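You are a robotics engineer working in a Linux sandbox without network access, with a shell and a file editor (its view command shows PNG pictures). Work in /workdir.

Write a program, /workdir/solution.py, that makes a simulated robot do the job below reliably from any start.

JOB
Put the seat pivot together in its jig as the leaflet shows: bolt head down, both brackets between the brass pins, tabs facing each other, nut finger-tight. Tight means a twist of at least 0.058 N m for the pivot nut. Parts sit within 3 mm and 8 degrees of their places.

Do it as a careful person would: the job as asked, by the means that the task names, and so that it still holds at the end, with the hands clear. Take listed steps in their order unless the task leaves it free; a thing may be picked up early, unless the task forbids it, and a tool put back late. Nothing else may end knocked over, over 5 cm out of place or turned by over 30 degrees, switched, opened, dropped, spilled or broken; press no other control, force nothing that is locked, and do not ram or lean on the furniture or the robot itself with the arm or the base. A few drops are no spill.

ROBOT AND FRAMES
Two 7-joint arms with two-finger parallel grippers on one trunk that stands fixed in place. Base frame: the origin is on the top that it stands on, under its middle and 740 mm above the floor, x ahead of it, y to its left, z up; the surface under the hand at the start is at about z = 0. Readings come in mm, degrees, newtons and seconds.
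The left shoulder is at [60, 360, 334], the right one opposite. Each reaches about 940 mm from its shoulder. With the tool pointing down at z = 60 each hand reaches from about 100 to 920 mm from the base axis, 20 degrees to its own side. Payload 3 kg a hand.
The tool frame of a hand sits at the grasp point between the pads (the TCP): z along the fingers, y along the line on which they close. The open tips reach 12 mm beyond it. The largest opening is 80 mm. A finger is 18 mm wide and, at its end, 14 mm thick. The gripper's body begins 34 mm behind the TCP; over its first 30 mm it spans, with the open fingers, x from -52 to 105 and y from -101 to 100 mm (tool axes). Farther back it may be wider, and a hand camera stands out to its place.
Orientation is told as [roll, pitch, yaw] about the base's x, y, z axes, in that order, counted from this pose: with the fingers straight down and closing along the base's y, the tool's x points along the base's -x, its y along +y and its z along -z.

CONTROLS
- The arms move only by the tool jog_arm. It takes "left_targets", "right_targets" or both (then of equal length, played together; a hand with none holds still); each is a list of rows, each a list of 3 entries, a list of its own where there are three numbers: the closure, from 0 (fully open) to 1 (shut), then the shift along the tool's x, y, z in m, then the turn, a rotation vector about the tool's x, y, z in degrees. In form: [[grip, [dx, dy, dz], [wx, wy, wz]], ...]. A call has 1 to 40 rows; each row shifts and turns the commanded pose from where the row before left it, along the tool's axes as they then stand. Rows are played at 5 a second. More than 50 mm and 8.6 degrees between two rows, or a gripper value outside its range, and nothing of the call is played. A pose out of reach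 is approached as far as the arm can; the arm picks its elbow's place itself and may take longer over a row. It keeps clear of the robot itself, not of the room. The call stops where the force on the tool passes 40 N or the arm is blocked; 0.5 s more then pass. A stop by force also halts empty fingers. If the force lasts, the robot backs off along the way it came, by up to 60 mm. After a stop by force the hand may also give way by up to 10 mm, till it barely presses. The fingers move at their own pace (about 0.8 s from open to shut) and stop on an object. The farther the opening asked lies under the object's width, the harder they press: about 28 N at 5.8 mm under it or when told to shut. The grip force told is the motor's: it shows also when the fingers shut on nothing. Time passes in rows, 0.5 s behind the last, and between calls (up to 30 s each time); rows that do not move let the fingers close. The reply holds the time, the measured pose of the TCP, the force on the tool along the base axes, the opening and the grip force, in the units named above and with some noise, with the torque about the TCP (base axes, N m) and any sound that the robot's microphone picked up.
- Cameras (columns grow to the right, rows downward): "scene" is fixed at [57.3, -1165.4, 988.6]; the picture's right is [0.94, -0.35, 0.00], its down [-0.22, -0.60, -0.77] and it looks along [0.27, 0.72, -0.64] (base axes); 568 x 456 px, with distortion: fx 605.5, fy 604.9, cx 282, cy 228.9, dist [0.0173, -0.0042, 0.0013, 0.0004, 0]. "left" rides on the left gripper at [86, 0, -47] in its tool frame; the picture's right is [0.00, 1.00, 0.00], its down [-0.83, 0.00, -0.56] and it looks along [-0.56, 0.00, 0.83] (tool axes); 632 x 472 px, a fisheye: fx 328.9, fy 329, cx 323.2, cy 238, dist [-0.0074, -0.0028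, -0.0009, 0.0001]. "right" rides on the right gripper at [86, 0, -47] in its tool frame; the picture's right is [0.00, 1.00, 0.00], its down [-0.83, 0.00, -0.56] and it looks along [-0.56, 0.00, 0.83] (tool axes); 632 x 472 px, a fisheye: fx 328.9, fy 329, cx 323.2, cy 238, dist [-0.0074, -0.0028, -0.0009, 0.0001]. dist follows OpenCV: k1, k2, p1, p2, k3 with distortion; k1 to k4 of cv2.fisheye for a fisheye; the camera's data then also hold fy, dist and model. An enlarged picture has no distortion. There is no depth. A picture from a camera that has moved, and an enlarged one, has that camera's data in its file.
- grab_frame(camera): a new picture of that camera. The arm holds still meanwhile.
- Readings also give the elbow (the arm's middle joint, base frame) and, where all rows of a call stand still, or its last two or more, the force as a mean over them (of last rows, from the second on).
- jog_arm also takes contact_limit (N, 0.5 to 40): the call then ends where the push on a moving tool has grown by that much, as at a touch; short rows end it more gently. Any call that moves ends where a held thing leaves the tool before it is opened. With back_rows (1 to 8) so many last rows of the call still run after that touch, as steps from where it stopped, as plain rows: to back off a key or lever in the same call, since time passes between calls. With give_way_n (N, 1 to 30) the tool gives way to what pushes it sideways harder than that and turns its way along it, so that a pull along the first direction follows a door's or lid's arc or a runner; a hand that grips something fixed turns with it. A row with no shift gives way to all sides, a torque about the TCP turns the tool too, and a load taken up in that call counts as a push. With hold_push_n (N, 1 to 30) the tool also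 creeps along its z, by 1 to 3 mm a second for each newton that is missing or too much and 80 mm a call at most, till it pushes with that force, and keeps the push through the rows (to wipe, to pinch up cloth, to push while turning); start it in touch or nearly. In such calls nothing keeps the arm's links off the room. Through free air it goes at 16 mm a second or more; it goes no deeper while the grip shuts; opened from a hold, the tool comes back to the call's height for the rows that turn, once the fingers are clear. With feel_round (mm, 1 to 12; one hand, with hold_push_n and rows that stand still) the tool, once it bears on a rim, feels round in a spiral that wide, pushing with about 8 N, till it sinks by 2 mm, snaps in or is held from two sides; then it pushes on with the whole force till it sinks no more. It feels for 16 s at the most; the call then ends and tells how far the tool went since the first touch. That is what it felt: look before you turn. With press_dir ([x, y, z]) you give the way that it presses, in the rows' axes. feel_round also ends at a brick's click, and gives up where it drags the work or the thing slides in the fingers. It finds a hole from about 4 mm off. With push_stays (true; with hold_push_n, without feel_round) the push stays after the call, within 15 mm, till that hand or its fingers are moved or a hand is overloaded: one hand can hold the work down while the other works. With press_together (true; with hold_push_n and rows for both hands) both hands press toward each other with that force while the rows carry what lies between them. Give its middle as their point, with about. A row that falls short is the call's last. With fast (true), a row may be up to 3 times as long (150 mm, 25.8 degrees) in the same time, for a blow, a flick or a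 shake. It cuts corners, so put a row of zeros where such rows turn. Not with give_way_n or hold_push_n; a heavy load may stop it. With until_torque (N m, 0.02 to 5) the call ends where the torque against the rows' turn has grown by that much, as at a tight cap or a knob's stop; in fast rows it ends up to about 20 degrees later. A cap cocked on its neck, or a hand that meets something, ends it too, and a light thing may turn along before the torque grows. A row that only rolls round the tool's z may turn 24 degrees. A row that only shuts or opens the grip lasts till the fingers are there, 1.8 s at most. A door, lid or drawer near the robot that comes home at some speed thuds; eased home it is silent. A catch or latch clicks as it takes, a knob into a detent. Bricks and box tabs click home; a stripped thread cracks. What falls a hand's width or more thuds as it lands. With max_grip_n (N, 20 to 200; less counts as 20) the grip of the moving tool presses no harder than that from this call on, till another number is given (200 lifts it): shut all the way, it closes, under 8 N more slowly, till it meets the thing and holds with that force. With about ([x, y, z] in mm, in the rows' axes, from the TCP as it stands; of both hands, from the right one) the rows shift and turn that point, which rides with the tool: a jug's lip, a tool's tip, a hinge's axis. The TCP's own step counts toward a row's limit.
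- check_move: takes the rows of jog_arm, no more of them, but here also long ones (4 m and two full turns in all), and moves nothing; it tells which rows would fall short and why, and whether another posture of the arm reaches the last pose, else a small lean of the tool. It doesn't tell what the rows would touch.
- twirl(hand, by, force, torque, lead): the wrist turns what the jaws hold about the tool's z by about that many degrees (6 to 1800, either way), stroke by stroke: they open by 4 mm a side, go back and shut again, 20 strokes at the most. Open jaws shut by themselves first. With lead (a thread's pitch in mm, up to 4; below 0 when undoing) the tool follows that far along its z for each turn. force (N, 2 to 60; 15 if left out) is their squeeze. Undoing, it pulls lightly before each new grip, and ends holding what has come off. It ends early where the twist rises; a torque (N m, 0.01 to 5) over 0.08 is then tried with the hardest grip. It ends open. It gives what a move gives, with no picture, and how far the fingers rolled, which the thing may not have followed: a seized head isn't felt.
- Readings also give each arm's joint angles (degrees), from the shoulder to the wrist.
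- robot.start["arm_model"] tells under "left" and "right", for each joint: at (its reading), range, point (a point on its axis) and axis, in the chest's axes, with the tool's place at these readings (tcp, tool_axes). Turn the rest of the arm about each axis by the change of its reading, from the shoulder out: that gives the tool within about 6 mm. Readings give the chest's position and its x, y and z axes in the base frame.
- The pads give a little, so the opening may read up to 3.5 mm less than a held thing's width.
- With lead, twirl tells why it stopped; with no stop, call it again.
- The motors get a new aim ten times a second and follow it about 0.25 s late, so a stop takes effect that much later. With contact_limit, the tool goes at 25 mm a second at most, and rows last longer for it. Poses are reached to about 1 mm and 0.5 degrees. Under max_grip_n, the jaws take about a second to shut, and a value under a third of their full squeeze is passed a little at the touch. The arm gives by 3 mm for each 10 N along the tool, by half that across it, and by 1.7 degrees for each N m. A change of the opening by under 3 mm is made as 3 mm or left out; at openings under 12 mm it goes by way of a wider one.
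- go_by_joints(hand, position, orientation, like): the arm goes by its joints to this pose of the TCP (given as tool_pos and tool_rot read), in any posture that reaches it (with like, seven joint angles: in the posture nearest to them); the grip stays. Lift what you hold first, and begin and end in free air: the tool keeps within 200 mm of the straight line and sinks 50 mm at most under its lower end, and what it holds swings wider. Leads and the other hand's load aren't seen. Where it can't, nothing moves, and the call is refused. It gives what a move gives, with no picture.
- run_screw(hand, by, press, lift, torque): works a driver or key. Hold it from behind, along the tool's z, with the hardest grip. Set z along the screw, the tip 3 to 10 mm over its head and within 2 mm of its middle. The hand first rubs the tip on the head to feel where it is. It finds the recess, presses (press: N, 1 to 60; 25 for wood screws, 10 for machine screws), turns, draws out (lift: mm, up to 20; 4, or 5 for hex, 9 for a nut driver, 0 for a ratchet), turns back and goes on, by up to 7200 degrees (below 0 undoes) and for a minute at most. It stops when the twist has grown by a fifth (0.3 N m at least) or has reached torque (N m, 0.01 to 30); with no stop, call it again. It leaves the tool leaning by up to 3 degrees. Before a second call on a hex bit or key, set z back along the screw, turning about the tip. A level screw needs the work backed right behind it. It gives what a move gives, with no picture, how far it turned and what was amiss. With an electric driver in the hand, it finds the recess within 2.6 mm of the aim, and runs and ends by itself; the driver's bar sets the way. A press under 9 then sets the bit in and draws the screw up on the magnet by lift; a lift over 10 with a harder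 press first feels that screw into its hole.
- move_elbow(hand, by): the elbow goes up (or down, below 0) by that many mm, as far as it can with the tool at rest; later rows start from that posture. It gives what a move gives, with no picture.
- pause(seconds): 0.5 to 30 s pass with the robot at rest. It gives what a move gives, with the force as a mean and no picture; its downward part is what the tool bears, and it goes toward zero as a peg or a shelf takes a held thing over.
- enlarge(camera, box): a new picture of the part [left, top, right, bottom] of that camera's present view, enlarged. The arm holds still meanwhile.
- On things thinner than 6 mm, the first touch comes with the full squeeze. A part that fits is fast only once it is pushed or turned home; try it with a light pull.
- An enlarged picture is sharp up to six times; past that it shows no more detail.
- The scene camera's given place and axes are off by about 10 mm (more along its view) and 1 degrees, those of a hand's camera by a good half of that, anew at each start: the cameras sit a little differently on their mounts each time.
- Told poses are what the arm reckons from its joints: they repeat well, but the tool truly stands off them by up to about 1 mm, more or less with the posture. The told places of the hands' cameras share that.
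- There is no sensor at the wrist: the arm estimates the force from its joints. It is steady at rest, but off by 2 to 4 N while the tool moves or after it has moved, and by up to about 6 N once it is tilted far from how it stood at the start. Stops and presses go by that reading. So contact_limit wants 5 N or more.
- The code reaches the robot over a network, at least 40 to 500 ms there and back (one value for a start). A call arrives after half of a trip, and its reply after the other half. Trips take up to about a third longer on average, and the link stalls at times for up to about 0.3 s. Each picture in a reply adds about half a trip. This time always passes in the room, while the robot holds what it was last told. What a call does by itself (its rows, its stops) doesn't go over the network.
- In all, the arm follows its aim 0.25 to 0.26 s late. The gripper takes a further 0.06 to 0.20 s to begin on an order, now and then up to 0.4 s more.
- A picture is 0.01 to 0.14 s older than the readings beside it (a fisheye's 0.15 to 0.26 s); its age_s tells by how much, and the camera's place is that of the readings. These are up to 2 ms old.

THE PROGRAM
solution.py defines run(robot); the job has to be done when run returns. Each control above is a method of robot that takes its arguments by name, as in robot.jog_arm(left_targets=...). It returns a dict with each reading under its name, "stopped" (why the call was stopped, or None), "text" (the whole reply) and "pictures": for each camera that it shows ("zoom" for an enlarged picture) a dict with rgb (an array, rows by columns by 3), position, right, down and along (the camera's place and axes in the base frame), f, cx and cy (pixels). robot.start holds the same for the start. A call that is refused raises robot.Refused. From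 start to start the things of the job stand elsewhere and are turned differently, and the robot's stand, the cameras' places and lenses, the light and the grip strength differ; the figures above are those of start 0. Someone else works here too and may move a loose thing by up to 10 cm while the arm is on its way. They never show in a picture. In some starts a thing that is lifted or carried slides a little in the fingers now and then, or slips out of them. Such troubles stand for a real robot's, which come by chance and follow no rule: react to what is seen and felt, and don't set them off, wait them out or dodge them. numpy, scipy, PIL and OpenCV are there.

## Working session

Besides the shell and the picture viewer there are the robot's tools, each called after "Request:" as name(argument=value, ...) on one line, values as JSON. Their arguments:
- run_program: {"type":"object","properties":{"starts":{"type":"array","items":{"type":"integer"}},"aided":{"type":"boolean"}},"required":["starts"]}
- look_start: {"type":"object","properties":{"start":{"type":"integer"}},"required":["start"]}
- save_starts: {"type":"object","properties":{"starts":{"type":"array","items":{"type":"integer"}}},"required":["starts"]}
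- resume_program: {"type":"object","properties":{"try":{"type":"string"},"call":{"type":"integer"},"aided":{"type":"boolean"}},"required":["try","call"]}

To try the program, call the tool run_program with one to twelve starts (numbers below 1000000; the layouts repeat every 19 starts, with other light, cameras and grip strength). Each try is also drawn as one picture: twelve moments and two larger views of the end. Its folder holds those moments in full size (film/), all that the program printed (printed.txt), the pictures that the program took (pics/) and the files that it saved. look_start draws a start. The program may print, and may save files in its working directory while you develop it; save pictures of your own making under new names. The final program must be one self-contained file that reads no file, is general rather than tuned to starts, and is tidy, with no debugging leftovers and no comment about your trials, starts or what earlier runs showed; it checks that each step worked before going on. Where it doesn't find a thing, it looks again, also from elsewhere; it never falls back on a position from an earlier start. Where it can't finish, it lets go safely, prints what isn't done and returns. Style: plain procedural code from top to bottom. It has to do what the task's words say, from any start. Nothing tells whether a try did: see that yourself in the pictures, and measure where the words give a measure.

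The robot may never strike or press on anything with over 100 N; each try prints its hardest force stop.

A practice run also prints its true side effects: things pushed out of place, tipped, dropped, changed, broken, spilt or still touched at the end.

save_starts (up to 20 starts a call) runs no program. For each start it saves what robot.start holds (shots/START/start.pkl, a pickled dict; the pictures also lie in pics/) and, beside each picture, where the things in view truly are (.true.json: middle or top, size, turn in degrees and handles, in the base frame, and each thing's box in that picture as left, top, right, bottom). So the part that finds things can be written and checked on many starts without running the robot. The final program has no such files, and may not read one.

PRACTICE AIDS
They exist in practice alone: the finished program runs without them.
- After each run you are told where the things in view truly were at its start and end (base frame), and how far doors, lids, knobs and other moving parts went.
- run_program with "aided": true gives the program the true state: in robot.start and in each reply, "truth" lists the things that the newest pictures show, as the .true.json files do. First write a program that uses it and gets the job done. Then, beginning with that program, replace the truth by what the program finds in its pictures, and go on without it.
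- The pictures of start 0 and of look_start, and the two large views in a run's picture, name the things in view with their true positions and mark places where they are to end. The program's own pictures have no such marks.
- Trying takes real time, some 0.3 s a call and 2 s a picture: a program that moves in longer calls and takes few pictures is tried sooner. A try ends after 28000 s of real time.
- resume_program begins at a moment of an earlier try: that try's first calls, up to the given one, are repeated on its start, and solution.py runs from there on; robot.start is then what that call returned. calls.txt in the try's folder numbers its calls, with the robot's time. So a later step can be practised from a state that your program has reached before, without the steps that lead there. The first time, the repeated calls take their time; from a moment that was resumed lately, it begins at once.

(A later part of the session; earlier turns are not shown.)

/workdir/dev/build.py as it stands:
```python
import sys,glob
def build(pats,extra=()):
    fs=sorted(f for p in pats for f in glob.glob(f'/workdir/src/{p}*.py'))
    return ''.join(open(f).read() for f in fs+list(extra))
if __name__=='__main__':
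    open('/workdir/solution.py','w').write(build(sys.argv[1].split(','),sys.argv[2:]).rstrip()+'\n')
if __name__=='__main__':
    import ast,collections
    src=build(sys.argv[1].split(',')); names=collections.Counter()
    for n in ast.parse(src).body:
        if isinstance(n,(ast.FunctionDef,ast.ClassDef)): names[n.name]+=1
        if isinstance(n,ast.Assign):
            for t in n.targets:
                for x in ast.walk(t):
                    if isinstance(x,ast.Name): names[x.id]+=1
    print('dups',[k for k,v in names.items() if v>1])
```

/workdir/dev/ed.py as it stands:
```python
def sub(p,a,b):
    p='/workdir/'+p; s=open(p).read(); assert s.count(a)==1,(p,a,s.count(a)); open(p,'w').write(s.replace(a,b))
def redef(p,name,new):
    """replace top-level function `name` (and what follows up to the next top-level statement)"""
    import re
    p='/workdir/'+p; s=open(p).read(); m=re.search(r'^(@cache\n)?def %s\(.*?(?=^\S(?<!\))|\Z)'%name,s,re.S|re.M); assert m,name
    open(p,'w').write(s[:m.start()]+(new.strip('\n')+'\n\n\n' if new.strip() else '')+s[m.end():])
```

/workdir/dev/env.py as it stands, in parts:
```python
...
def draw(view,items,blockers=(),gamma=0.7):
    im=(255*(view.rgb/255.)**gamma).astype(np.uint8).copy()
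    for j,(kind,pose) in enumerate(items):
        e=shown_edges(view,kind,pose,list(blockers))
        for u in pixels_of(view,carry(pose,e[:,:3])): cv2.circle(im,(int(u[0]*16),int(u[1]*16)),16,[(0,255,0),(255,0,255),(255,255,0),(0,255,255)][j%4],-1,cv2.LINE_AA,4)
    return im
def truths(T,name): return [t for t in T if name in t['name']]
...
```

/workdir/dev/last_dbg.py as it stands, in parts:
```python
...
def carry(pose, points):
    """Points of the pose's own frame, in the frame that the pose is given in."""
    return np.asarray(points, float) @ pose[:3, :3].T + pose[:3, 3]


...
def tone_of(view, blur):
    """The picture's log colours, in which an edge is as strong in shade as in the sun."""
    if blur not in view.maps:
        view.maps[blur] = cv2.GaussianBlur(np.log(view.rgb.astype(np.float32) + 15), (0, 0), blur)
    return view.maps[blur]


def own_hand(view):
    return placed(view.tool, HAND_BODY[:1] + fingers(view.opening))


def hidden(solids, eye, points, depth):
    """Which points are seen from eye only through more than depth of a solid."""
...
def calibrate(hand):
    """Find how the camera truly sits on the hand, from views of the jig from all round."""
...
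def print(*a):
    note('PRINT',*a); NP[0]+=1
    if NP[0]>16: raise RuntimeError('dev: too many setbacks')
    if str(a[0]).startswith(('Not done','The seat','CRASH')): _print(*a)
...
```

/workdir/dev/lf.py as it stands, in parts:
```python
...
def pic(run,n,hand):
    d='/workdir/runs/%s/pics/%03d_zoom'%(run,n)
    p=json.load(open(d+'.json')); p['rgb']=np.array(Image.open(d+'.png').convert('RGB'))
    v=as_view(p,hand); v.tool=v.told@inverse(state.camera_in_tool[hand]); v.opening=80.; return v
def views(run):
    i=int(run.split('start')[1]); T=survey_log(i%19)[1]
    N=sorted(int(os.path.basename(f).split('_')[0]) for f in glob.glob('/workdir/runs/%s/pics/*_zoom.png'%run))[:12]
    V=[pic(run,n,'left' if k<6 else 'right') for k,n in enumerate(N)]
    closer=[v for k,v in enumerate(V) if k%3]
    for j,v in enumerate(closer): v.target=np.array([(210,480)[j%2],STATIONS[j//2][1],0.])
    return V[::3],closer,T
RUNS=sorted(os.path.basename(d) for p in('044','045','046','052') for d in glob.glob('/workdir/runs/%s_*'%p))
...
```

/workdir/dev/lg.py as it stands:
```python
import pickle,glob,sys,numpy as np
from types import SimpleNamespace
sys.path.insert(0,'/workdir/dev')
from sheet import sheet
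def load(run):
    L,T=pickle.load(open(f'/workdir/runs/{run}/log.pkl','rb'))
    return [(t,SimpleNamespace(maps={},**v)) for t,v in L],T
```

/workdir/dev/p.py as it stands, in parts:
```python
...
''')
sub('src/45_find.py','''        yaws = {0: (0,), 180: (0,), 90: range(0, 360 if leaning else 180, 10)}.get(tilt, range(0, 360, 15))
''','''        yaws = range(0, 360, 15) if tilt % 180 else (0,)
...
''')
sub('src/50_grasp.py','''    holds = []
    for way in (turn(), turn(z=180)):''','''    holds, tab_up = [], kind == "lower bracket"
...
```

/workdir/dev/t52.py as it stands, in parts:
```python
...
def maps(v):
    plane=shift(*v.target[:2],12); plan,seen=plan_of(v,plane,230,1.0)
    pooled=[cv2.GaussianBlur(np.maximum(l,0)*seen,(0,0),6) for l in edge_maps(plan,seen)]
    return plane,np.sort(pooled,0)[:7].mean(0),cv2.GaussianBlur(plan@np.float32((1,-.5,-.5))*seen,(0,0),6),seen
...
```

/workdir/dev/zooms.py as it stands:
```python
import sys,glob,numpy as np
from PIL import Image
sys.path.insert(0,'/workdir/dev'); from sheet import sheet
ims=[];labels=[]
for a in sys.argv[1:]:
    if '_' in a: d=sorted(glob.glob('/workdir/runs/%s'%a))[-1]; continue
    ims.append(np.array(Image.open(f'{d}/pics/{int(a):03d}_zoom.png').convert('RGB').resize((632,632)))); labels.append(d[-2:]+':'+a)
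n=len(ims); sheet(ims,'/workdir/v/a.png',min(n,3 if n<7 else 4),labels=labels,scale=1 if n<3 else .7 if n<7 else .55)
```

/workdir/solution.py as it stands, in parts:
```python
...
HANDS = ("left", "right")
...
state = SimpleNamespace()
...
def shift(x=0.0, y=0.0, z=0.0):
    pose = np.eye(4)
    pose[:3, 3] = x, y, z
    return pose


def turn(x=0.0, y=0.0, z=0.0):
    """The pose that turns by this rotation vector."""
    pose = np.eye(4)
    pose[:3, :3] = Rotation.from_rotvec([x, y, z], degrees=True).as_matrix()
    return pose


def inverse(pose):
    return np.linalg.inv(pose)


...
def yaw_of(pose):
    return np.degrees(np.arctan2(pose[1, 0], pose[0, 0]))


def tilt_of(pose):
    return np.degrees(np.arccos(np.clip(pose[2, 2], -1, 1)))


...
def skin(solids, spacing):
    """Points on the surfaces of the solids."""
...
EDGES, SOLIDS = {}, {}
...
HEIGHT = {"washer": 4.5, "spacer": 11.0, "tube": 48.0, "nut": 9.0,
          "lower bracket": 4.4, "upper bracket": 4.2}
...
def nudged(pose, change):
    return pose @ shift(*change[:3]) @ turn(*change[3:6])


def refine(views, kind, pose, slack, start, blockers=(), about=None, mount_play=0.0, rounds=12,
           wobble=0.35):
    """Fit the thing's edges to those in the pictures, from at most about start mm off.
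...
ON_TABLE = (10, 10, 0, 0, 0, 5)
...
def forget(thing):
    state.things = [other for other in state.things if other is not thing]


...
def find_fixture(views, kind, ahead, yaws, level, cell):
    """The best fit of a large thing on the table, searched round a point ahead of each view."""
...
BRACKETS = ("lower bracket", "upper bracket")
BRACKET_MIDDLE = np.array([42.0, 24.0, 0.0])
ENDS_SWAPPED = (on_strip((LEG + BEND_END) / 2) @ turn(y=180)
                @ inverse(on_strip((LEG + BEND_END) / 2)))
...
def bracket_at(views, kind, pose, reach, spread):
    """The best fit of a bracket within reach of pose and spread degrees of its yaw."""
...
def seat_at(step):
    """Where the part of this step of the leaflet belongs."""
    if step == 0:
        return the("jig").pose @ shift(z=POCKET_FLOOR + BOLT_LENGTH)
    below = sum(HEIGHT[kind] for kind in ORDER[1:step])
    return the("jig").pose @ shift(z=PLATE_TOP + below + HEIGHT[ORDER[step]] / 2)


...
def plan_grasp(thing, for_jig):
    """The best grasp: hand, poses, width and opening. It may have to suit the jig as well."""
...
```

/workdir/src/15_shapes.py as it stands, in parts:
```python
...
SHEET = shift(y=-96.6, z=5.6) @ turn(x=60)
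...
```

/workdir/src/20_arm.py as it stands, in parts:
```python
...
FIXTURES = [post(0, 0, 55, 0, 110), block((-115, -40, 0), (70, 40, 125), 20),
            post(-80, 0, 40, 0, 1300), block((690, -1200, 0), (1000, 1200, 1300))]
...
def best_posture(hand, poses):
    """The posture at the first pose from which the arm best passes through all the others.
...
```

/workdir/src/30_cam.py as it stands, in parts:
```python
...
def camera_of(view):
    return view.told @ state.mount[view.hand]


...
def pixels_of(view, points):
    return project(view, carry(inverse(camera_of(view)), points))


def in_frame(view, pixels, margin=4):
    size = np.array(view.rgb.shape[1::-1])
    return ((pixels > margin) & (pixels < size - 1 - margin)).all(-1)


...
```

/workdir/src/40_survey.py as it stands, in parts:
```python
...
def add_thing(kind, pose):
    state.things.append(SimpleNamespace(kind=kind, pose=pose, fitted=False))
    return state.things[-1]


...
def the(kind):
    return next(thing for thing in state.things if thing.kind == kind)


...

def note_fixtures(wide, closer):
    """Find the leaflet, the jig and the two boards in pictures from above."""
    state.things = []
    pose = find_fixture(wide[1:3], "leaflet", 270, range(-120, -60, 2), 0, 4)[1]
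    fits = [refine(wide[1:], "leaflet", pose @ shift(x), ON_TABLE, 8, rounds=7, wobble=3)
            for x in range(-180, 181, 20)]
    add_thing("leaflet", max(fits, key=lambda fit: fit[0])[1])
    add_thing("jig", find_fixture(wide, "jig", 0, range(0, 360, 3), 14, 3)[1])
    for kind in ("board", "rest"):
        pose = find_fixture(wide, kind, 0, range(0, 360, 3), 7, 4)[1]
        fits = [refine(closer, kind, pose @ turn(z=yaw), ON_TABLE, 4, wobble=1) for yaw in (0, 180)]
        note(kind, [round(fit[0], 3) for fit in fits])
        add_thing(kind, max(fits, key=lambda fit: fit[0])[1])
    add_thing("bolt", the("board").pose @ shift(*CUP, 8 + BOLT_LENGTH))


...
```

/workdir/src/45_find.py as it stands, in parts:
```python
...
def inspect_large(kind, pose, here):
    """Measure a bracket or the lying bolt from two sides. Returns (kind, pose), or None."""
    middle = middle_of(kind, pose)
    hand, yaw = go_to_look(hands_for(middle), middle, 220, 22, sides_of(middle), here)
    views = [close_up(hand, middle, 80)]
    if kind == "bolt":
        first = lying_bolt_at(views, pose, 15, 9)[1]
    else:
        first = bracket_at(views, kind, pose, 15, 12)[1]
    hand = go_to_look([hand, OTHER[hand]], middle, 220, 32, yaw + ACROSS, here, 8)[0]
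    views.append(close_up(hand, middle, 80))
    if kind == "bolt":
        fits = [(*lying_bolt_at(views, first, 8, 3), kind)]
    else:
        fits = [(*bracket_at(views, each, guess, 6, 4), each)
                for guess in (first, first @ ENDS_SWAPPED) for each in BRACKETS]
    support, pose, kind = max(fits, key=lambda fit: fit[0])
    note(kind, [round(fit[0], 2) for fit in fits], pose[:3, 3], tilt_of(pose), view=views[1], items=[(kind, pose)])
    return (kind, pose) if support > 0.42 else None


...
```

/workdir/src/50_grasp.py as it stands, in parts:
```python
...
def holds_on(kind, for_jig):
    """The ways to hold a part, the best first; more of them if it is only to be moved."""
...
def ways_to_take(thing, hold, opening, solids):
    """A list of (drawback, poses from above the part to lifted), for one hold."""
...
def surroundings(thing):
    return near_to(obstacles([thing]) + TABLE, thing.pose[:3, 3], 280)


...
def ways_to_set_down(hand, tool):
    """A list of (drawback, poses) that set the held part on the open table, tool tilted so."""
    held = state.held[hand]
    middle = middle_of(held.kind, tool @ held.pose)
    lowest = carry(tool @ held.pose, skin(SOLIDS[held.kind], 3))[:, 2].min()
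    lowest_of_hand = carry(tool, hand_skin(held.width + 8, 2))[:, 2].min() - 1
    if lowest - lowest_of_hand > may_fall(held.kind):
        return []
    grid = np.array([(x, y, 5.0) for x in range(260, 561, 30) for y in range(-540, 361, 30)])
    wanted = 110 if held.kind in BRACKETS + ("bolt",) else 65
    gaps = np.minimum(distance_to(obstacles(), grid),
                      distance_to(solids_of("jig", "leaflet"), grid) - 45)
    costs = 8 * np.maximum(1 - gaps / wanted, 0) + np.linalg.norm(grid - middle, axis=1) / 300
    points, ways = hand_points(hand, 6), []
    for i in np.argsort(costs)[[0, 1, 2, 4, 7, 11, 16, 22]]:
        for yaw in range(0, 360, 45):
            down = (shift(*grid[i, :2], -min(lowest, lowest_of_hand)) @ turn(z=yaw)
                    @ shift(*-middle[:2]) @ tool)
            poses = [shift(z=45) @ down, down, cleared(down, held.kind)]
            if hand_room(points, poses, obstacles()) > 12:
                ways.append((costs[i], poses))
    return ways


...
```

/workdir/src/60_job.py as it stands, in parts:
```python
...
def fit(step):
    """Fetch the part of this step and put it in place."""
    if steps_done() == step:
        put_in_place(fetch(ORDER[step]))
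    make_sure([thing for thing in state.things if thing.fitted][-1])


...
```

```bash
cd /workdir && grep -A2 '^EDGES\["leaflet"\]' solution.py; cat > dev/lf2.py <<'EOF'
from lf import *
def one2(a):
    run,seed=a; wide,closer,T=views(run); state.things=[]; rng=np.random.default_rng(seed)
    for h in HANDS: state.mount[h]=nudged(np.eye(4),rng.normal(size=6)*(3,3,3,.35,.35,.35)*(seed>0))
    if 'find_leaflet' in globals(): s,pose=find_leaflet(wide)
    else:
        pose=find_fixture(wide[1:3],"leaflet",270,range(-120,-60,2),0,4)[1]
        s,pose=max([refine(wide[1:],"leaflet",pose@shift(x),ON_TABLE,8,rounds=7,wobble=3) for x in range(-180,181,20)],key=lambda f:f[0])
    t=truths(T,'leaflet')[0]; rel=inverse(shift(*t['centre'][:2])@turn(z=t['yaw']))@pose
    return run.split('start')[1],round(s,2),*rel[:2,3].round().astype(int).tolist(),round(yaw_of(rel))
if __name__=='__main__':
    with Pool(2) as P: R=P.map(one2,[(r,s) for r in RUNS for s in range(int(sys.argv[1]))],1)
    bad=[r for r in R if max(abs(r[2]),abs(r[3]))>28 or abs(r[4])>3]
    print(len(R),'bad',bad); print('lowest good',sorted(r[1] for r in R if r not in bad)[:8])
EOF
cd dev; time OMP_NUM_THREADS=1 OPENBLAS_NUM_THREADS=1 python3 lf2.py 8; python3 - <<'EOF'
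from lf import *
wide,closer,T=views('052_start102'); t=truths(T,'leaflet')[0]; p=shift(*t['centre'][:2])@turn(z=t['yaw'])
Image.fromarray(np.hstack([np.array(Image.fromarray(draw(v,[('leaflet',p)],gamma=1)).resize((330,330))) for v in wide])).save('/workdir/v/a.png')
EOF
```

```text
EDGES["leaflet"] = moved_edges(SHEET, rim([(-210, 200), (-210, 0), (210, 0), (210, 200)], 0, 6))
SOLIDS["leaflet"] = [block((-211, 0, -60), (211, 298, 0), pose=SHEET),
                     block((-211, -97, 0), (211, 0, 6)),
304 bad [('77', 0.58, -96, 9, 0), ('83', 0.69, -110, -5, -1), ('87', 0.63, -107, 7, 1), ('87', 0.67, -112, 11, 1), ('88', 0.47, -103, -17, 0), ('91', 0.46, -32, -63, -1), ('91', 0.42, -7, -67, -2), ('93', 0.54, 93, 4, 0), ('102', 0.42, 5, -44, -2), ('102', 0.53, -501, -55, -2), ('102', 0.6, -487, -53, -2), ('102', 0.41, -5, -58, -1), ('102', 0.48, -410, -31, -3), ('106', 0.66, -42, 7, 0), ('106', 0.45, -109, -10, 1), ('107', 0.61, -48, 10, 0), ('109', 0.79, -412, -28, 2), ('109', 0.83, -416, -20, 2)]
lowest good [0.43, 0.46, 0.48, 0.5, 0.51, 0.51, 0.51, 0.52]
real	4m1.934s
user	7m51.442s
sys	0m5.865s
```

View /workdir/v/a.png

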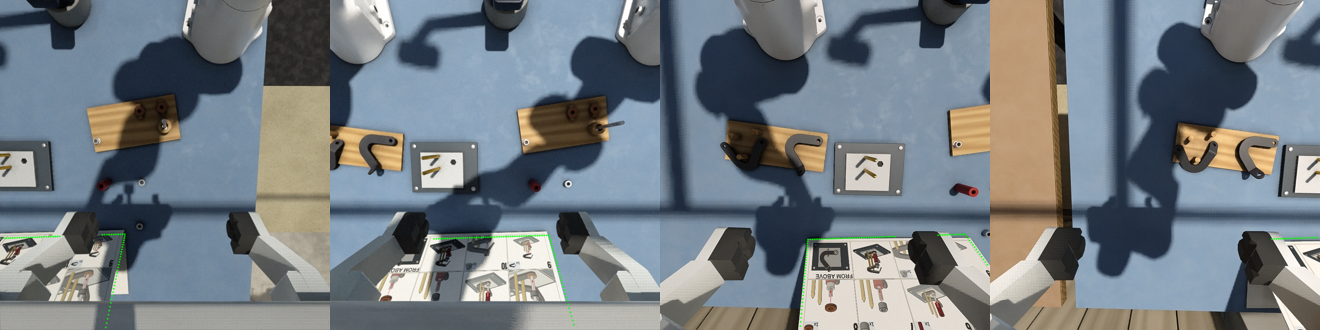

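```bash
cd /workdir/dev && grep -n -A9 "^def note_fixtures" ../src/40_survey.py | cut -d- -f2- && python3 - <<'EOF'
from ed import *
p='src/40_survey.py'
sub(p,'''def note_fixtures(wide, closer):''','''def table_likeness(view):
    """For each pixel: 1 for the table's tint, -1 for none, as on paper, and 0 on the own hand."""
    tint = tone_of(view, 2.0) - tone_of(view, 2.0).mean(2, keepdims=True)
    pixels = pixels_of(view, np.mgrid[150:480:20, -500:300:20, 0:1].reshape(3, -1).T)
    columns, rows = pixels[in_frame(view, pixels)].astype(int).T
    table = np.median(tint[rows, columns], 0)
    likeness = np.clip(2 * tint @ table / max(table @ table, 0.01) - 1, -1, 1)
    rows, columns = np.mgrid[0:tint.shape[0]:6, 0:tint.shape[1]:6]
    flat = (np.c_[columns.ravel(), rows.ravel()] - view.middle) / view.focal
    far = carry(camera_of(view), 200 * np.c_[flat, np.ones(len(flat))])
    free = ~hidden(own_hand(view), camera_of(view)[:3, 3], far, -3).reshape(rows.shape)
    return likeness * cv2.resize(free.astype(np.float32), tint.shape[1::-1])


def paper_scores(views, poses):
    """For each pose of the leaflet: how far its sheet looks like paper, with table round it."""
    sheet = carry(SHEET, np.mgrid[-200:201:25, 10:140:30, 0:1].reshape(3, -1).T)
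    ground = np.mgrid[-300:301:25, -125:-60:15, 0:1].reshape(3, -1).T
    ground = ground[(np.abs(ground[:, 0]) > 220) | (ground[:, 1] < -105)]
    scores = 0
    for points, sign in ((sheet, -0.5), (ground, 0.5)):
        places = points @ poses[:, :3, :3].transpose(0, 2, 1) + poses[:, None, :3, 3]
        votes, weight = 0, 10
        for view in views:
            if "table" not in view.maps:
                view.maps["table"] = table_likeness(view)
            pixels = pixels_of(view, places.reshape(-1, 3)).reshape(len(poses), -1, 2)
            found = cv2.remap(view.maps["table"], pixels.astype(np.float32), None, cv2.INTER_LINEAR)
            votes, weight = votes + found.sum(1), weight + np.abs(found).sum(1)
        scores = scores + sign * votes / weight
    return scores


def find_leaflet(views):
    """The leaflet's fit, by its colour and its edges: (merit, pose)."""
    poses = np.array([shift(x, y) @ turn(z=yaw) for x in range(420, 760, 12)
                      for y in range(-500, 220, 20) for yaw in range(-118, -60, 4)])
    guesses = list(poses[np.argsort(-paper_scores(views, poses))[:6]])
    by_edges = find_fixture(views[1:3], "leaflet", 270, range(-120, -60, 2), 0, 4)[1]
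    guesses += [guess @ shift(x) for guess in (guesses[0], by_edges) for x in range(-60, 61, 20)]
    fits = [refine(views, "leaflet", guess, ON_TABLE, 8, rounds=7, wobble=3) for guess in guesses]
    scores = paper_scores(views, np.array([pose for _, pose in fits]))
    return max(((score + 0.3 * support, pose) for score, (support, pose) in zip(scores, fits)),
               key=lambda fit: fit[0])


def note_fixtures(wide, closer):''')
sub(p,'''    pose = find_fixture(wide[1:3], "leaflet", 270, range(-120, -60, 2), 0, 4)[1]
    fits = [refine(wide[1:], "leaflet", pose @ shift(x), ON_TABLE, 8, rounds=7, wobble=3)
            for x in range(-180, 181, 20)]
    add_thing("leaflet", max(fits, key=lambda fit: fit[0])[1])
''','''    add_thing("leaflet", find_leaflet(wide)[1])
''')
EOF
sed -i "s/print('lowest good'/print('worst',np.abs(np.array([r[2:] for r in R])).max(0),'lowest good'/" lf2.py; time OMP_NUM_THREADS=1 OPENBLAS_NUM_THREADS=1 python3 lf2.py 8
```

```text
44:def note_fixtures(wide, closer):
    """Find the leaflet, the jig and the two boards in pictures from above."""
    state.things = []
    pose = find_fixture(wide[1:3], "leaflet", 270, range(-120, -60, 2), 0, 4)[1]
    fits = [refine(wide[1:], "leaflet", pose @ shift(x), ON_TABLE, 8, rounds=7, wobble=3)
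            for x in range(-180, 181, 20)]
    add_thing("leaflet", max(fits, key=lambda fit: fit[0])[1])
    add_thing("jig", find_fixture(wide, "jig", 0, range(0, 360, 3), 14, 3)[1])
    for kind in ("board", "rest"):
        pose = find_fixture(wide, kind, 0, range(0, 360, 3), 7, 4)[1]
304 bad []
worst [21 17  2] lowest good [np.float32(0.82), np.float32(0.87), np.float32(0.88), np.float32(0.88), np.float32(0.9), np.float32(0.91), np.float32(0.91), np.float32(0.92)]
real	6m35.766s
user	12m30.422s
sys	0m28.248s
```

```bash
cd /workdir/dev && python3 - <<'EOF'
from ed import *
p='src/40_survey.py'
sub(p,'''    """The leaflet's fit, by its colour and its edges: (merit, pose)."""''','''    """The leaflet's pose, by its colour and its edges."""''')
sub(p,'''    return max(((score + 0.3 * support, pose) for score, (support, pose) in zip(scores, fits)),
               key=lambda fit: fit[0])
''','''    return fits[np.argmax(scores + 0.3 * np.array([support for support, _ in fits]))][1]
''')
sub(p,'find_leaflet(wide)[1])','find_leaflet(wide))')
EOF
cat > lf3.py <<'EOF'
from lf import *
def one3(a):
    run,seed=a; wide,closer,T=views(run); rng=np.random.default_rng(seed+int(run.split('start')[1]))
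    for h in HANDS: state.mount[h]=nudged(np.eye(4),rng.normal(size=6)*(3,3,3,.35,.35,.35))
    note_fixtures(wide,closer); out=[]
    for kind,name in(('leaflet','leaflet'),('board','board'),('rest','bracket rest'),('jig','jig')):
        t=truths(T,name)
        if not t: continue
        rel=inverse(shift(*t[0]['centre'][:2])@turn(z=t[0]['yaw']))@the(kind).pose
        out.append((run.split('start')[1],kind,round(float(np.linalg.norm(rel[:2,3]))) if kind!='jig' else round(float(np.abs((the(kind).pose[:2,3]-(20,20)+25)%50-25).max())),round(abs(yaw_of(rel)))))
    if not truths(T,'jig'): out.append((run.split('start')[1],'jig',round(float(np.abs((the('jig').pose[:2,3]-(20,20)+25)%50-25).max())),round(abs(yaw_of(the('jig').pose)+90))))
    return out
if __name__=='__main__':
    R=sum(map(one3,[(r,s) for s in (1000,2000) for r in RUNS]),[])
    print(len(R),'bad',[r for r in R if r[2]>24 or r[3]>4])
EOF
(OMP_NUM_THREADS=1 OPENBLAS_NUM_THREADS=1 nohup python3 lf3.py > lf3.out 2>&1 &) ; cd ..; python3 - <<'EOF'
import json,numpy as np,glob,os
for n in sorted(int(os.path.basename(f).split('_')[0]) for f in glob.glob('/workdir/runs/052_start108/pics/*_zoom.json')):
    if not 150<n<290: continue
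    p=json.load(open('/workdir/runs/052_start108/pics/%03d_zoom.json'%n)); o=np.array(p['position']); a=np.array(p['along'])
    print(n,(o+a*(10-o[2])/a[2]).round().astype(int)[:2].tolist(),int(o[2]),end='; ')
EOF
```

```text
156 [340, -345] 138; 164 [347, -349] 133; 165 [347, -349] 133; 179 [585, 210] 208; 182 [531, 217] 190; 187 [557, 175] 101; 190 [739, 212] 396; 193 [660, 225] 207; 197 [587, 195] 214; 208 [471, -519] 219; 212 [409, -503] 202; 215 [571, -366] 222; 218 [519, -352] 203; 227 [111, -46] 243; 233 [32, -20] 226; 239 [211, -130] 396; 248 [540, -327] 228; 251 [472, -303] 253; 259 [235, 1] 233; 264 [164, 26] 216; 274 [442, -179] 231; 277 [373, -158] 214; 280 [417, -179] 218; 284 [357, -164] 201; 
```

```bash
cd /workdir && python3 dev/zooms.py 052_start108 164 182 193 052_start99 $(ls runs/052_start99/pics | grep zoom.png | cut -d_ -f1 | sort -n | awk '$1>100 && $1<175' | sed -n '4p;8p;9p;10p;11p' | sed 's/^0*//') && python3 -c "
from PIL import Image
im=Image.open('v/a.png'); im.resize((im.width*3//4,im.height*3//4)).save('v/a.png')"; a=$(grep -n "^def bracket_holds" solution.py | cut -d: -f1); sed -n "$a,$((a+12))p" solution.py; grep -A4 "^def hands_for" solution.py; a=$(grep -n "^def ways_to_put" solution.py | cut -d: -f1); sed -n "$a,$((a+18))p" solution.py
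```

```text
def bracket_holds(kind):
    """Holds across the edges of a bracket's strip and of its tab."""
    holds, tab_up = [], kind == "lower bracket"
    for way in (turn(), turn(z=180)):
        for length in np.r_[0:BEND_END + SECOND_LEG:6]:
            curved = np.clip(min(length - LEG + 9, BEND_END + 9 - length), 0, 9)
            bulge = curved ** 2 / 24
            drawback = 0.3 + 0.2 * bulge + 1.0 * (0 < curved < 9) + 1.5 * (length < 15)
            for roll in (0, 10, -10, 20, -20):
                sink = STRIP * np.sin(np.radians(abs(roll)))
                holds += holds_about(drawback + abs(roll) / 8,
                                     on_strip(length) @ shift(y=bulge / 2) @ turn(x=roll) @ way,
                                     2 * STRIP + bulge, (0, 15, -15, -30, -45),
def hands_for(point):
    """The hands, the better one for this place first: the nearer, unless it is cramped there."""
    reach = {hand: np.linalg.norm((point - shoulder_of(hand))[:2]) for hand in HANDS}
    return sorted(HANDS, key=lambda hand: max(reach[hand], 6 * (400 - reach[hand])))

def ways_to_put(kind, hold, width, margin, seats=None):
    """A list of (drawback, poses from above the jig to where the part is let go)."""
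    seat, entry = seat_of(kind), entry_height(kind)
    points, solids = hand_skin(width + 8, margin), obstacles() + TABLE
    drops = {"washer": entry - 12, "spacer": entry - 12, "tube": 30, "lower bracket": 40}
    may_drop = max(0, drops.get(kind, 0))
    ways = []
    for pose in seats or look_alikes(kind, seat):
        tool = pose @ hold
        if tilt_of(tool) < 95:
            continue
        heights = np.r_[np.arange(entry + HOVER, 0, -5), 0]
        ends = np.array([carry(shift(z=z) @ tool, points) for z in heights[[0, -1]]])
        near = near_to(solids, ends, 12)
        drop, least = np.inf, 10.0
        for z in heights:
            room = hand_room(points, [shift(z=z) @ tool], near, 12)
            if room + 1.5 * (z < 3) < 1 + margin / 2:
                break
```

View /workdir/v/a.png

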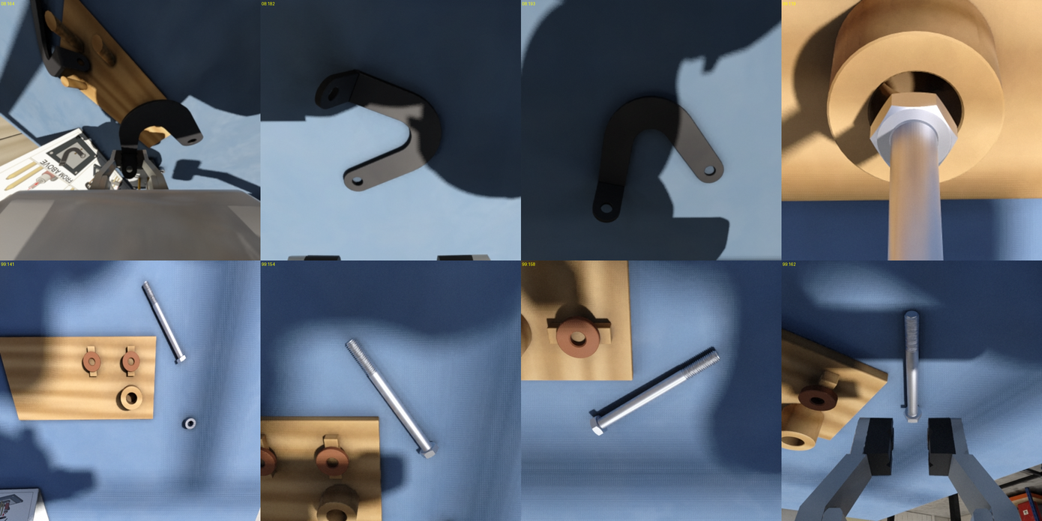

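```bash
cd /workdir/dev && a=$(grep -n "^def bracket_at" ../solution.py | cut -d: -f1); sed -n "$((a-7)),$((a+13))p" ../solution.py; cat > t108.py <<'EOF'
from lf import *
run='052_start108'; wide,closer,T=views(run); note_fixtures(wide,closer)
print([(t.kind,t.pose[:2,3].round().tolist()) for t in state.things])
forget(the('bolt')); t=add_thing('bolt',seat_at(0)); t.fitted=True
V=[pic(run,193,'left'),pic(run,197,'left')]
best=max((bracket_at(V[:1],'lower bracket',shift(622,219,2.5)@turn(z=y)@shift(*-BRACKET_MIDDLE),25,12) for y in (-143,-53,37,127)),key=lambda f:f[0])
s,p=bracket_at(V,'lower bracket',best[1],6,4); print(best[0],s,p[:3,3],yaw_of(p),tilt_of(p))
for dz in (0,None):
    q=p if dz==0 else shift(*p[:2,3],HEIGHT['lower bracket']/2)@turn(z=yaw_of(p))
    th=add_thing('lower bracket',q)
    for fj in (True,False):
        t0=time.process_time(); plan=plan_grasp(th,fj); print(dz,fj,plan and (plan.hand,round(plan.cost,1)),round(time.process_time()-t0))
    forget(th)
EOF
python3 t108.py; cat lf3.out
```

```text
def tilted(pose, leans):
    """A bracket's pose, and the same leaning by each (direction, angle) about its middle."""
    middle = shift(*BRACKET_MIDDLE)
    return [pose] + [pose @ middle @ turn(z=way) @ turn(x=angle) @ turn(z=-way) @ inverse(middle)
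                     for way, angle in leans]


def bracket_at(views, kind, pose, reach, spread):
    """The best fit of a bracket within reach of pose and spread degrees of its yaw."""
    middle = carry(pose, BRACKET_MIDDLE)
    cell = max(1.0, 2.5 * np.linalg.norm(camera_of(views[0])[:3, 3] - middle) / views[0].focal[0])
    leans = [(way, angle) for way in range(0, 360, 45) for angle in (17, 32)]
    level = turn(x=180 * (pose[2, 2] < 0)) @ shift(*-BRACKET_MIDDLE)
    poses = [leaning for yaw in yaw_of(pose) + np.arange(-spread, spread + 1, 4)
             for leaning in tilted(shift(*middle) @ turn(z=yaw) @ level, leans)]
    blockers = solids_of("leaflet") + placed(the("rest").pose, SOLIDS["rest"][1::2])
    fits = [refine(views, kind, guess, (5, 5, 12, 10, 10, 5), 2 * cell, blockers,
                   shift(*carry(guess, BRACKET_MIDDLE)), rounds=14)
            for _, guess in [(0, pose)] + search(views[:1], kind, poses, reach, cell, 4)]
    return max(fits, key=lambda fit: fit[0])

[('leaflet', [566.0, -182.0]), ('jig', [371.0, -127.0]), ('board', [339.0, 155.0]), ('rest', [333.0, -410.0]), ('bolt', [363.0, 229.0])]
0.6908209323883057 0.6671262383460999 [623.5 266.7   0.3] -142.63755939030744 0.8236565870375953
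0 True ('left', np.float64(10.4)) 6
0 False ('left', np.float64(3.9)) 1
None True ('left', np.float64(10.2)) 7
None False ('left', np.float64(3.0)) 0
```

```bash
cd /workdir/dev && cat > lf4.py <<'EOF'
from lf import *
import env
def calibrated(run):
    wide,closer,T=views(run); note_fixtures(wide,closer)
    N=sorted(int(os.path.basename(f).split('_')[0]) for f in glob.glob('/workdir/runs/%s/pics/*_zoom.png'%run))[12:22]
    it=iter(N); env.go_to_look=lambda *a,**k:None; env.close_up=lambda hand,*a:pic(run,next(it),hand)
    for h in HANDS: calibrate(h)
    return wide,closer,T
def one4(run):
    wide,closer,T=calibrated(run); state.things=[]
    for v in wide: v.maps={}
    pose=find_fixture(wide[1:3],"leaflet",270,range(-120,-60,2),0,4)[1]
    old=max([refine(wide[1:],"leaflet",pose@shift(x),ON_TABLE,8,rounds=7,wobble=3) for x in range(-180,181,20)],key=lambda f:f[0])[1]
    new=find_leaflet(wide); out=''
    if '108' in run:
        note_fixtures(wide,closer); forget(the('bolt')); t=add_thing('bolt',seat_at(0)); t.fitted=True
        th=add_thing('lower bracket',shift(622.5,266.7,2.5)@turn(z=-142.6))
        for p in (old,new): the('leaflet').pose=p; out+=' plan:%s'%(plan_grasp(th,False) is not None)
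    return run,truths(T,'leaflet')[0]['centre'][:2],'old',old[:2,3].round().tolist(),round(yaw_of(old)),'new',new[:2,3].round().tolist(),round(yaw_of(new)),out
if __name__=='__main__':
    for r in sys.argv[1:]: print(*one4(r))
EOF
OMP_NUM_THREADS=1 python3 lf4.py 052_start108 052_start102; cat lf3.out
```

```text
052_start108 [570.0, -182.0] old [568.0, -183.0] -87 new [569.0, -182.0] -87  plan:True plan:True
052_start102 [661.0, -92.0] old [607.0, 395.0] -90 new [660.0, -96.0] -88 
```

```bash
cd /workdir/dev && cat > t108.py <<'EOF'
from lf4 import *
run='052_start108'; wide,closer,T=calibrated(run); jig=the('jig').pose; note_fixtures(wide,closer); the('jig').pose=jig
forget(the('bolt')); t=add_thing('bolt',seat_at(0)); t.fitted=True
V=[pic(run,193,'left'),pic(run,197,'left')]
first=bracket_at(V[:1],'lower bracket',shift(623,266.7,2.5)@turn(z=-142.6),15,12)[1]
fits=[(*bracket_at(V,each,g,6,4),each) for g in (first,first@ENDS_SWAPPED) for each in BRACKETS]
print([(round(s,2),k[:2],p[:3,3].round(1).tolist(),round(tilt_of(p),1)) for s,p,k in fits])
s,p,k=max(fits,key=lambda f:f[0])
for dz in (0,-1.5,-3):
    th=add_thing(k,shift(z=dz)@p); print(dz,[ (lambda plan:plan and (plan.hand,round(plan.cost,1)))(plan_grasp(th,fj)) for fj in (True,False)]); forget(th)
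pickle.dump((state.mount,state.things,p),open('cache/t108.pkl','wb'))
EOF
OMP_NUM_THREADS=1 python3 t108.py; cat lf3.out; cd ..; a=$(grep -n "^def best_posture" solution.py | cut -d: -f1); sed -n "$a,$((a+25))p" solution.py; grep -n "unreached" solution.py | cut -c1-140; awk '$1>=150 && $1<=196' runs/052_start108/calls.txt | awk '{printf "%s:%d:%s ", $1,$2,substr($4,1,1)}'
```

```text
[(0.72, 'lo', [626.7, 269.3, 1.3], np.float64(0.1)), (0.63, 'up', [626.6, 269.2, 1.5], np.float64(0.2)), (0.5, 'lo', [643.0, 191.6, 2.6], np.float64(179.7)), (0.47, 'up', [643.1, 191.6, 2.4], np.float64(179.9))]
0 [None, None]
-1.5 [None, None]
-3 [None, None]
def best_posture(hand, poses):
    """The posture at the first pose from which the arm best passes through all the others.

    Returns its cost and joint angles; the cost is infinite where there is none.
    """
    first = postures(hand, poses[0])
    first = first[limit_room(hand, first) > 3]
    first = first[::1 + len(first) // 80]
    if not len(first):
        return np.inf, None
    joints, limits, room = first, limit_room(hand, first), arm_room(hand, first)
    cost = np.abs(first - joints_of(hand)).max(1) / 200 + ((first[:, [2, 4]] / 100) ** 2).sum(1)
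    for start, end in zip(poses, poses[1:]):
        for pose in steps(start, end, 20, 8):
            before = joints
            joints, miss = track(hand, joints, pose)
            limits = np.minimum(limits, limit_room(hand, joints))
            cost += np.where(miss > 1.5, np.inf, (np.abs(joints - before).max(1) / 20) ** 4)
        room = np.minimum(room, arm_room(hand, joints))
    cost += 2 * np.clip(1 - limits / 20, 0, 2) ** 2
    cost += np.clip(1 - room / (50, 60), 0, 2) ** 2 @ (2, 4)
    for failed in state.unreached[hand]:
        cost += 6 * (np.abs(first - failed) < (15, 15, 25, 15, 25, 15, 30)).all(1)
    cost[(limits < 2) | (room.min(1) < 8)] = np.inf
    return cost.min(), first[cost.argmin()]

556:    for failed in state.unreached[hand]:
750:            state.unreached[hand].append(goal)
778:    state.unreached = {hand: [] for hand in HANDS}
150:304:j 151:304:e 152:307:g 153:308:j 154:308:e 155:329:j 156:333:g 157:334:j 158:334:e 159:336:g 160:337:j 161:337:e 162:343:g 163:343:j 164:344:e 165:346:g 166:347:j 167:347:e 168:379:g 169:381:g 170:383:g 171:385:g 172:388:g 173:389:g 174:391:g 175:393:g 176:394:j 177:394:e 178:398:g 179:399:j 180:399:e 181:408:g 182:409:j 183:409:e 184:413:g 185:414:j 186:414:e 187:447:j 188:450:g 189:453:g 190:457:g 191:460:g 192:462:g 193:463:j 194:463:e 195:468:g 196:471:g 
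```

```bash
cd /workdir/dev && cat > t108b.py <<'EOF'
from lf4 import *
views('052_start108'); state.mount,state.things,p=pickle.load(open('cache/t108.pkl','rb'))
print([(t.kind,t.pose[:3,3].round().tolist()) for t in state.things]); print(p.round(3))
th=add_thing('lower bracket',p); solids=surroundings(th); n=0
for d,hold,w in holds_on('lower bracket',False):
    takes=ways_to_take(th,hold,w+8,solids)
    if takes:
        n+=1
        if n%60==1: print(round(d,1),round(takes[0][0],1),takes[0][1][1][:3,3],[best_posture(h,takes[0][1])[0] for h in HANDS])
print(n,len(holds_on('lower bracket',False)))
print(FIXTURES and [(f[0][:3,3].tolist(),f[1].tolist()) for f in FIXTURES])
EOF
OMP_NUM_THREADS=1 python3 t108b.py 2>&1 | cut -c1-420; cat lf3.out
```

```text
[('leaflet', [569.0, -182.0, 0.0]), ('jig', [370.0, -130.0, 0.0]), ('board', [346.0, 156.0, 0.0]), ('rest', [331.0, -412.0, 0.0]), ('bolt', [370.0, -130.0, 111.0])]
[[ -0.8   0.6   0.  626.7]
 [ -0.6  -0.8  -0.  269.3]
 [  0.   -0.    1.    1.3]
 [  0.    0.    0.    1. ]]
0 11468
[([0.0, 0.0, 55.0], [55.0, 55.0, 55.0]), ([-22.5, 0.0, 62.5], [92.5, 40.0, 62.5]), ([-80.0, 0.0, 650.0], [40.0, 40.0, 650.0]), ([845.0, 0.0, 650.0], [155.0, 1200.0, 650.0])]
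```

```bash
cd /workdir/dev && grep -n "^FIXTURES" -B2 -A3 ../solution.py | cut -d- -f2- | cut -c1-120; python3 - <<'EOF'
from ed import *
sub('src/45_find.py','''    support, pose, kind = max(fits, key=lambda fit: fit[0])
''','''    support, pose, kind = max(fits, key=lambda fit: fit[0])
    sunk = max(0, -carry(pose, skin(SOLIDS[kind], 3))[:, 2].min())
    pose = shift(z=min(sunk, 3)) @ pose
''')
sub('src/50_grasp.py',"for x in range(260, 561, 30)","for x in range(260, 501, 30)")
EOF
cat > t108c.py <<'EOF'
from lf4 import *
views('052_start108'); state.mount,state.things,p=pickle.load(open('cache/t108.pkl','rb'))
k='lower bracket'; sunk=max(0,-carry(p,skin(SOLIDS[k],3))[:,2].min()); print(sunk)
for dx,dz in((0,sunk),(-30,0),(-30,sunk),(30,sunk)):
    th=add_thing(k,shift(x=dx,z=dz)@p); print(dx,round(dz,1),[(lambda plan:plan and (plan.hand,round(plan.cost,1)))(plan_grasp(th,fj)) for fj in (True,False)]); forget(th)
EOF
OMP_NUM_THREADS=1 python3 t108c.py; cat lf3.out; pgrep -f lf3.py
```

```text
             block((66, -17, -72), (106, 17, -34)),
             block((25, -10, -104), (90, 10, -62))]
115, -40, 0), (70, 40, 125), 20),
            post(-80, 0, 40, 0, 1300), block((690, -1200, 0), (1000, 1200, 1300))]
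ARM_FEET = [block((-90, y - 100, 0), (135, y + 100, 330), 50) for y in (-360, 360)]

0.7634131726984932
0 0.8 [None, ('left', np.float64(2.8))]
-30 0 [('left', np.float64(5.3)), ('left', np.float64(1.2))]
-30 0.8 [('left', np.float64(5.3)), ('left', np.float64(1.2))]
30 0.8 [None, None]
14239
```

```bash
cd /workdir; cat dev/lf3.out | tail -30; ps aux | grep lf3 | head; cat dev/final.py | head -40; ls src dev
```

```text
agent    14515  0.0  0.0   4320  2640 ?        S    03:36   0:00 grep lf3
import sys,re,ast
sys.path.insert(0,'/workdir/dev')
from build import build
s=build('0,1,2,3,4,5,6'.split(','))
s=''.join(l for l in s.splitlines(True) if not l.lstrip().startswith('note('))
s=s.replace("except Refusal as refusal:\n        return False","except Refusal:\n        return False")
s=re.sub(r'\n{4,}','\n\n\n',s).rstrip()+'\n'
open('/workdir/solution.py','w').write(s)
t=ast.parse(s)
loads={n.id for n in ast.walk(t) if isinstance(n,ast.Name) and isinstance(n.ctx,ast.Load)}
for n in t.body:
    if isinstance(n,ast.FunctionDef):
        if n.name not in loads and n.name!='run': print('unused function',n.name)
        L={x.id for x in ast.walk(n) if isinstance(x,ast.Name) and isinstance(x.ctx,ast.Load)}
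        S={x.id for x in ast.walk(n) if isinstance(x,ast.Name) and isinstance(x.ctx,ast.Store)}|{a.arg for a in n.args.args}
        if S-L-{'_'}: print(n.name,'unused',S-L-{'_'})
    if isinstance(n,ast.Assign):
        for x in ast.walk(n):
            if isinstance(x,ast.Name) and isinstance(x.ctx,ast.Store) and x.id not in loads: print('unused constant',x.id)
print(len(s.splitlines()),'lines;',sum(len(l)>100 for l in s.splitlines()),'over 100; max',max(map(len,s.splitlines())), 'note' in re.findall(r'\bnote\b(?=\()',s))
dev:
base.py
build.py
cache
collect0.py
collect1.py
collect2.py
dbg.py
e.py
e1.py
e_bound.py
e_flip.py
e_margin.py
e_near.py
e_near2.py
ed.py
env.py
exp_edge.py
final.py
final_v1.py
final_v2.py
final_v3.py
final_v4.py
final_v5.py
fit0.py
fit1.py
last_dbg.py
lf.py
lf2.py
lf3.out
lf3.py
lf4.py
lg.py
m_br.py
m_br2.py
m_jig.py
m_leaf.py
m_misc.py
m_right.npy
m_rings.py
mc.py
n.sh
p.py
pics.py
sheet.py
sum.py
t.py
t108.py
t108b.py
t108c.py
t2.py
t3.py
t39.py
t51.py
t52.py
t53.py
t76.py
t89.py
t_big.py
t_br.py
t_ik.py
t_plan.py
t_red.py
t_spots.py
t_stock.py
tri.py
zooms.py

src:
00_head.py
10_geom.py
15_shapes.py
20_arm.py
25_move.py
30_cam.py
35_vision.py
40_survey.py
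45_find.py
50_grasp.py
60_job.py
```

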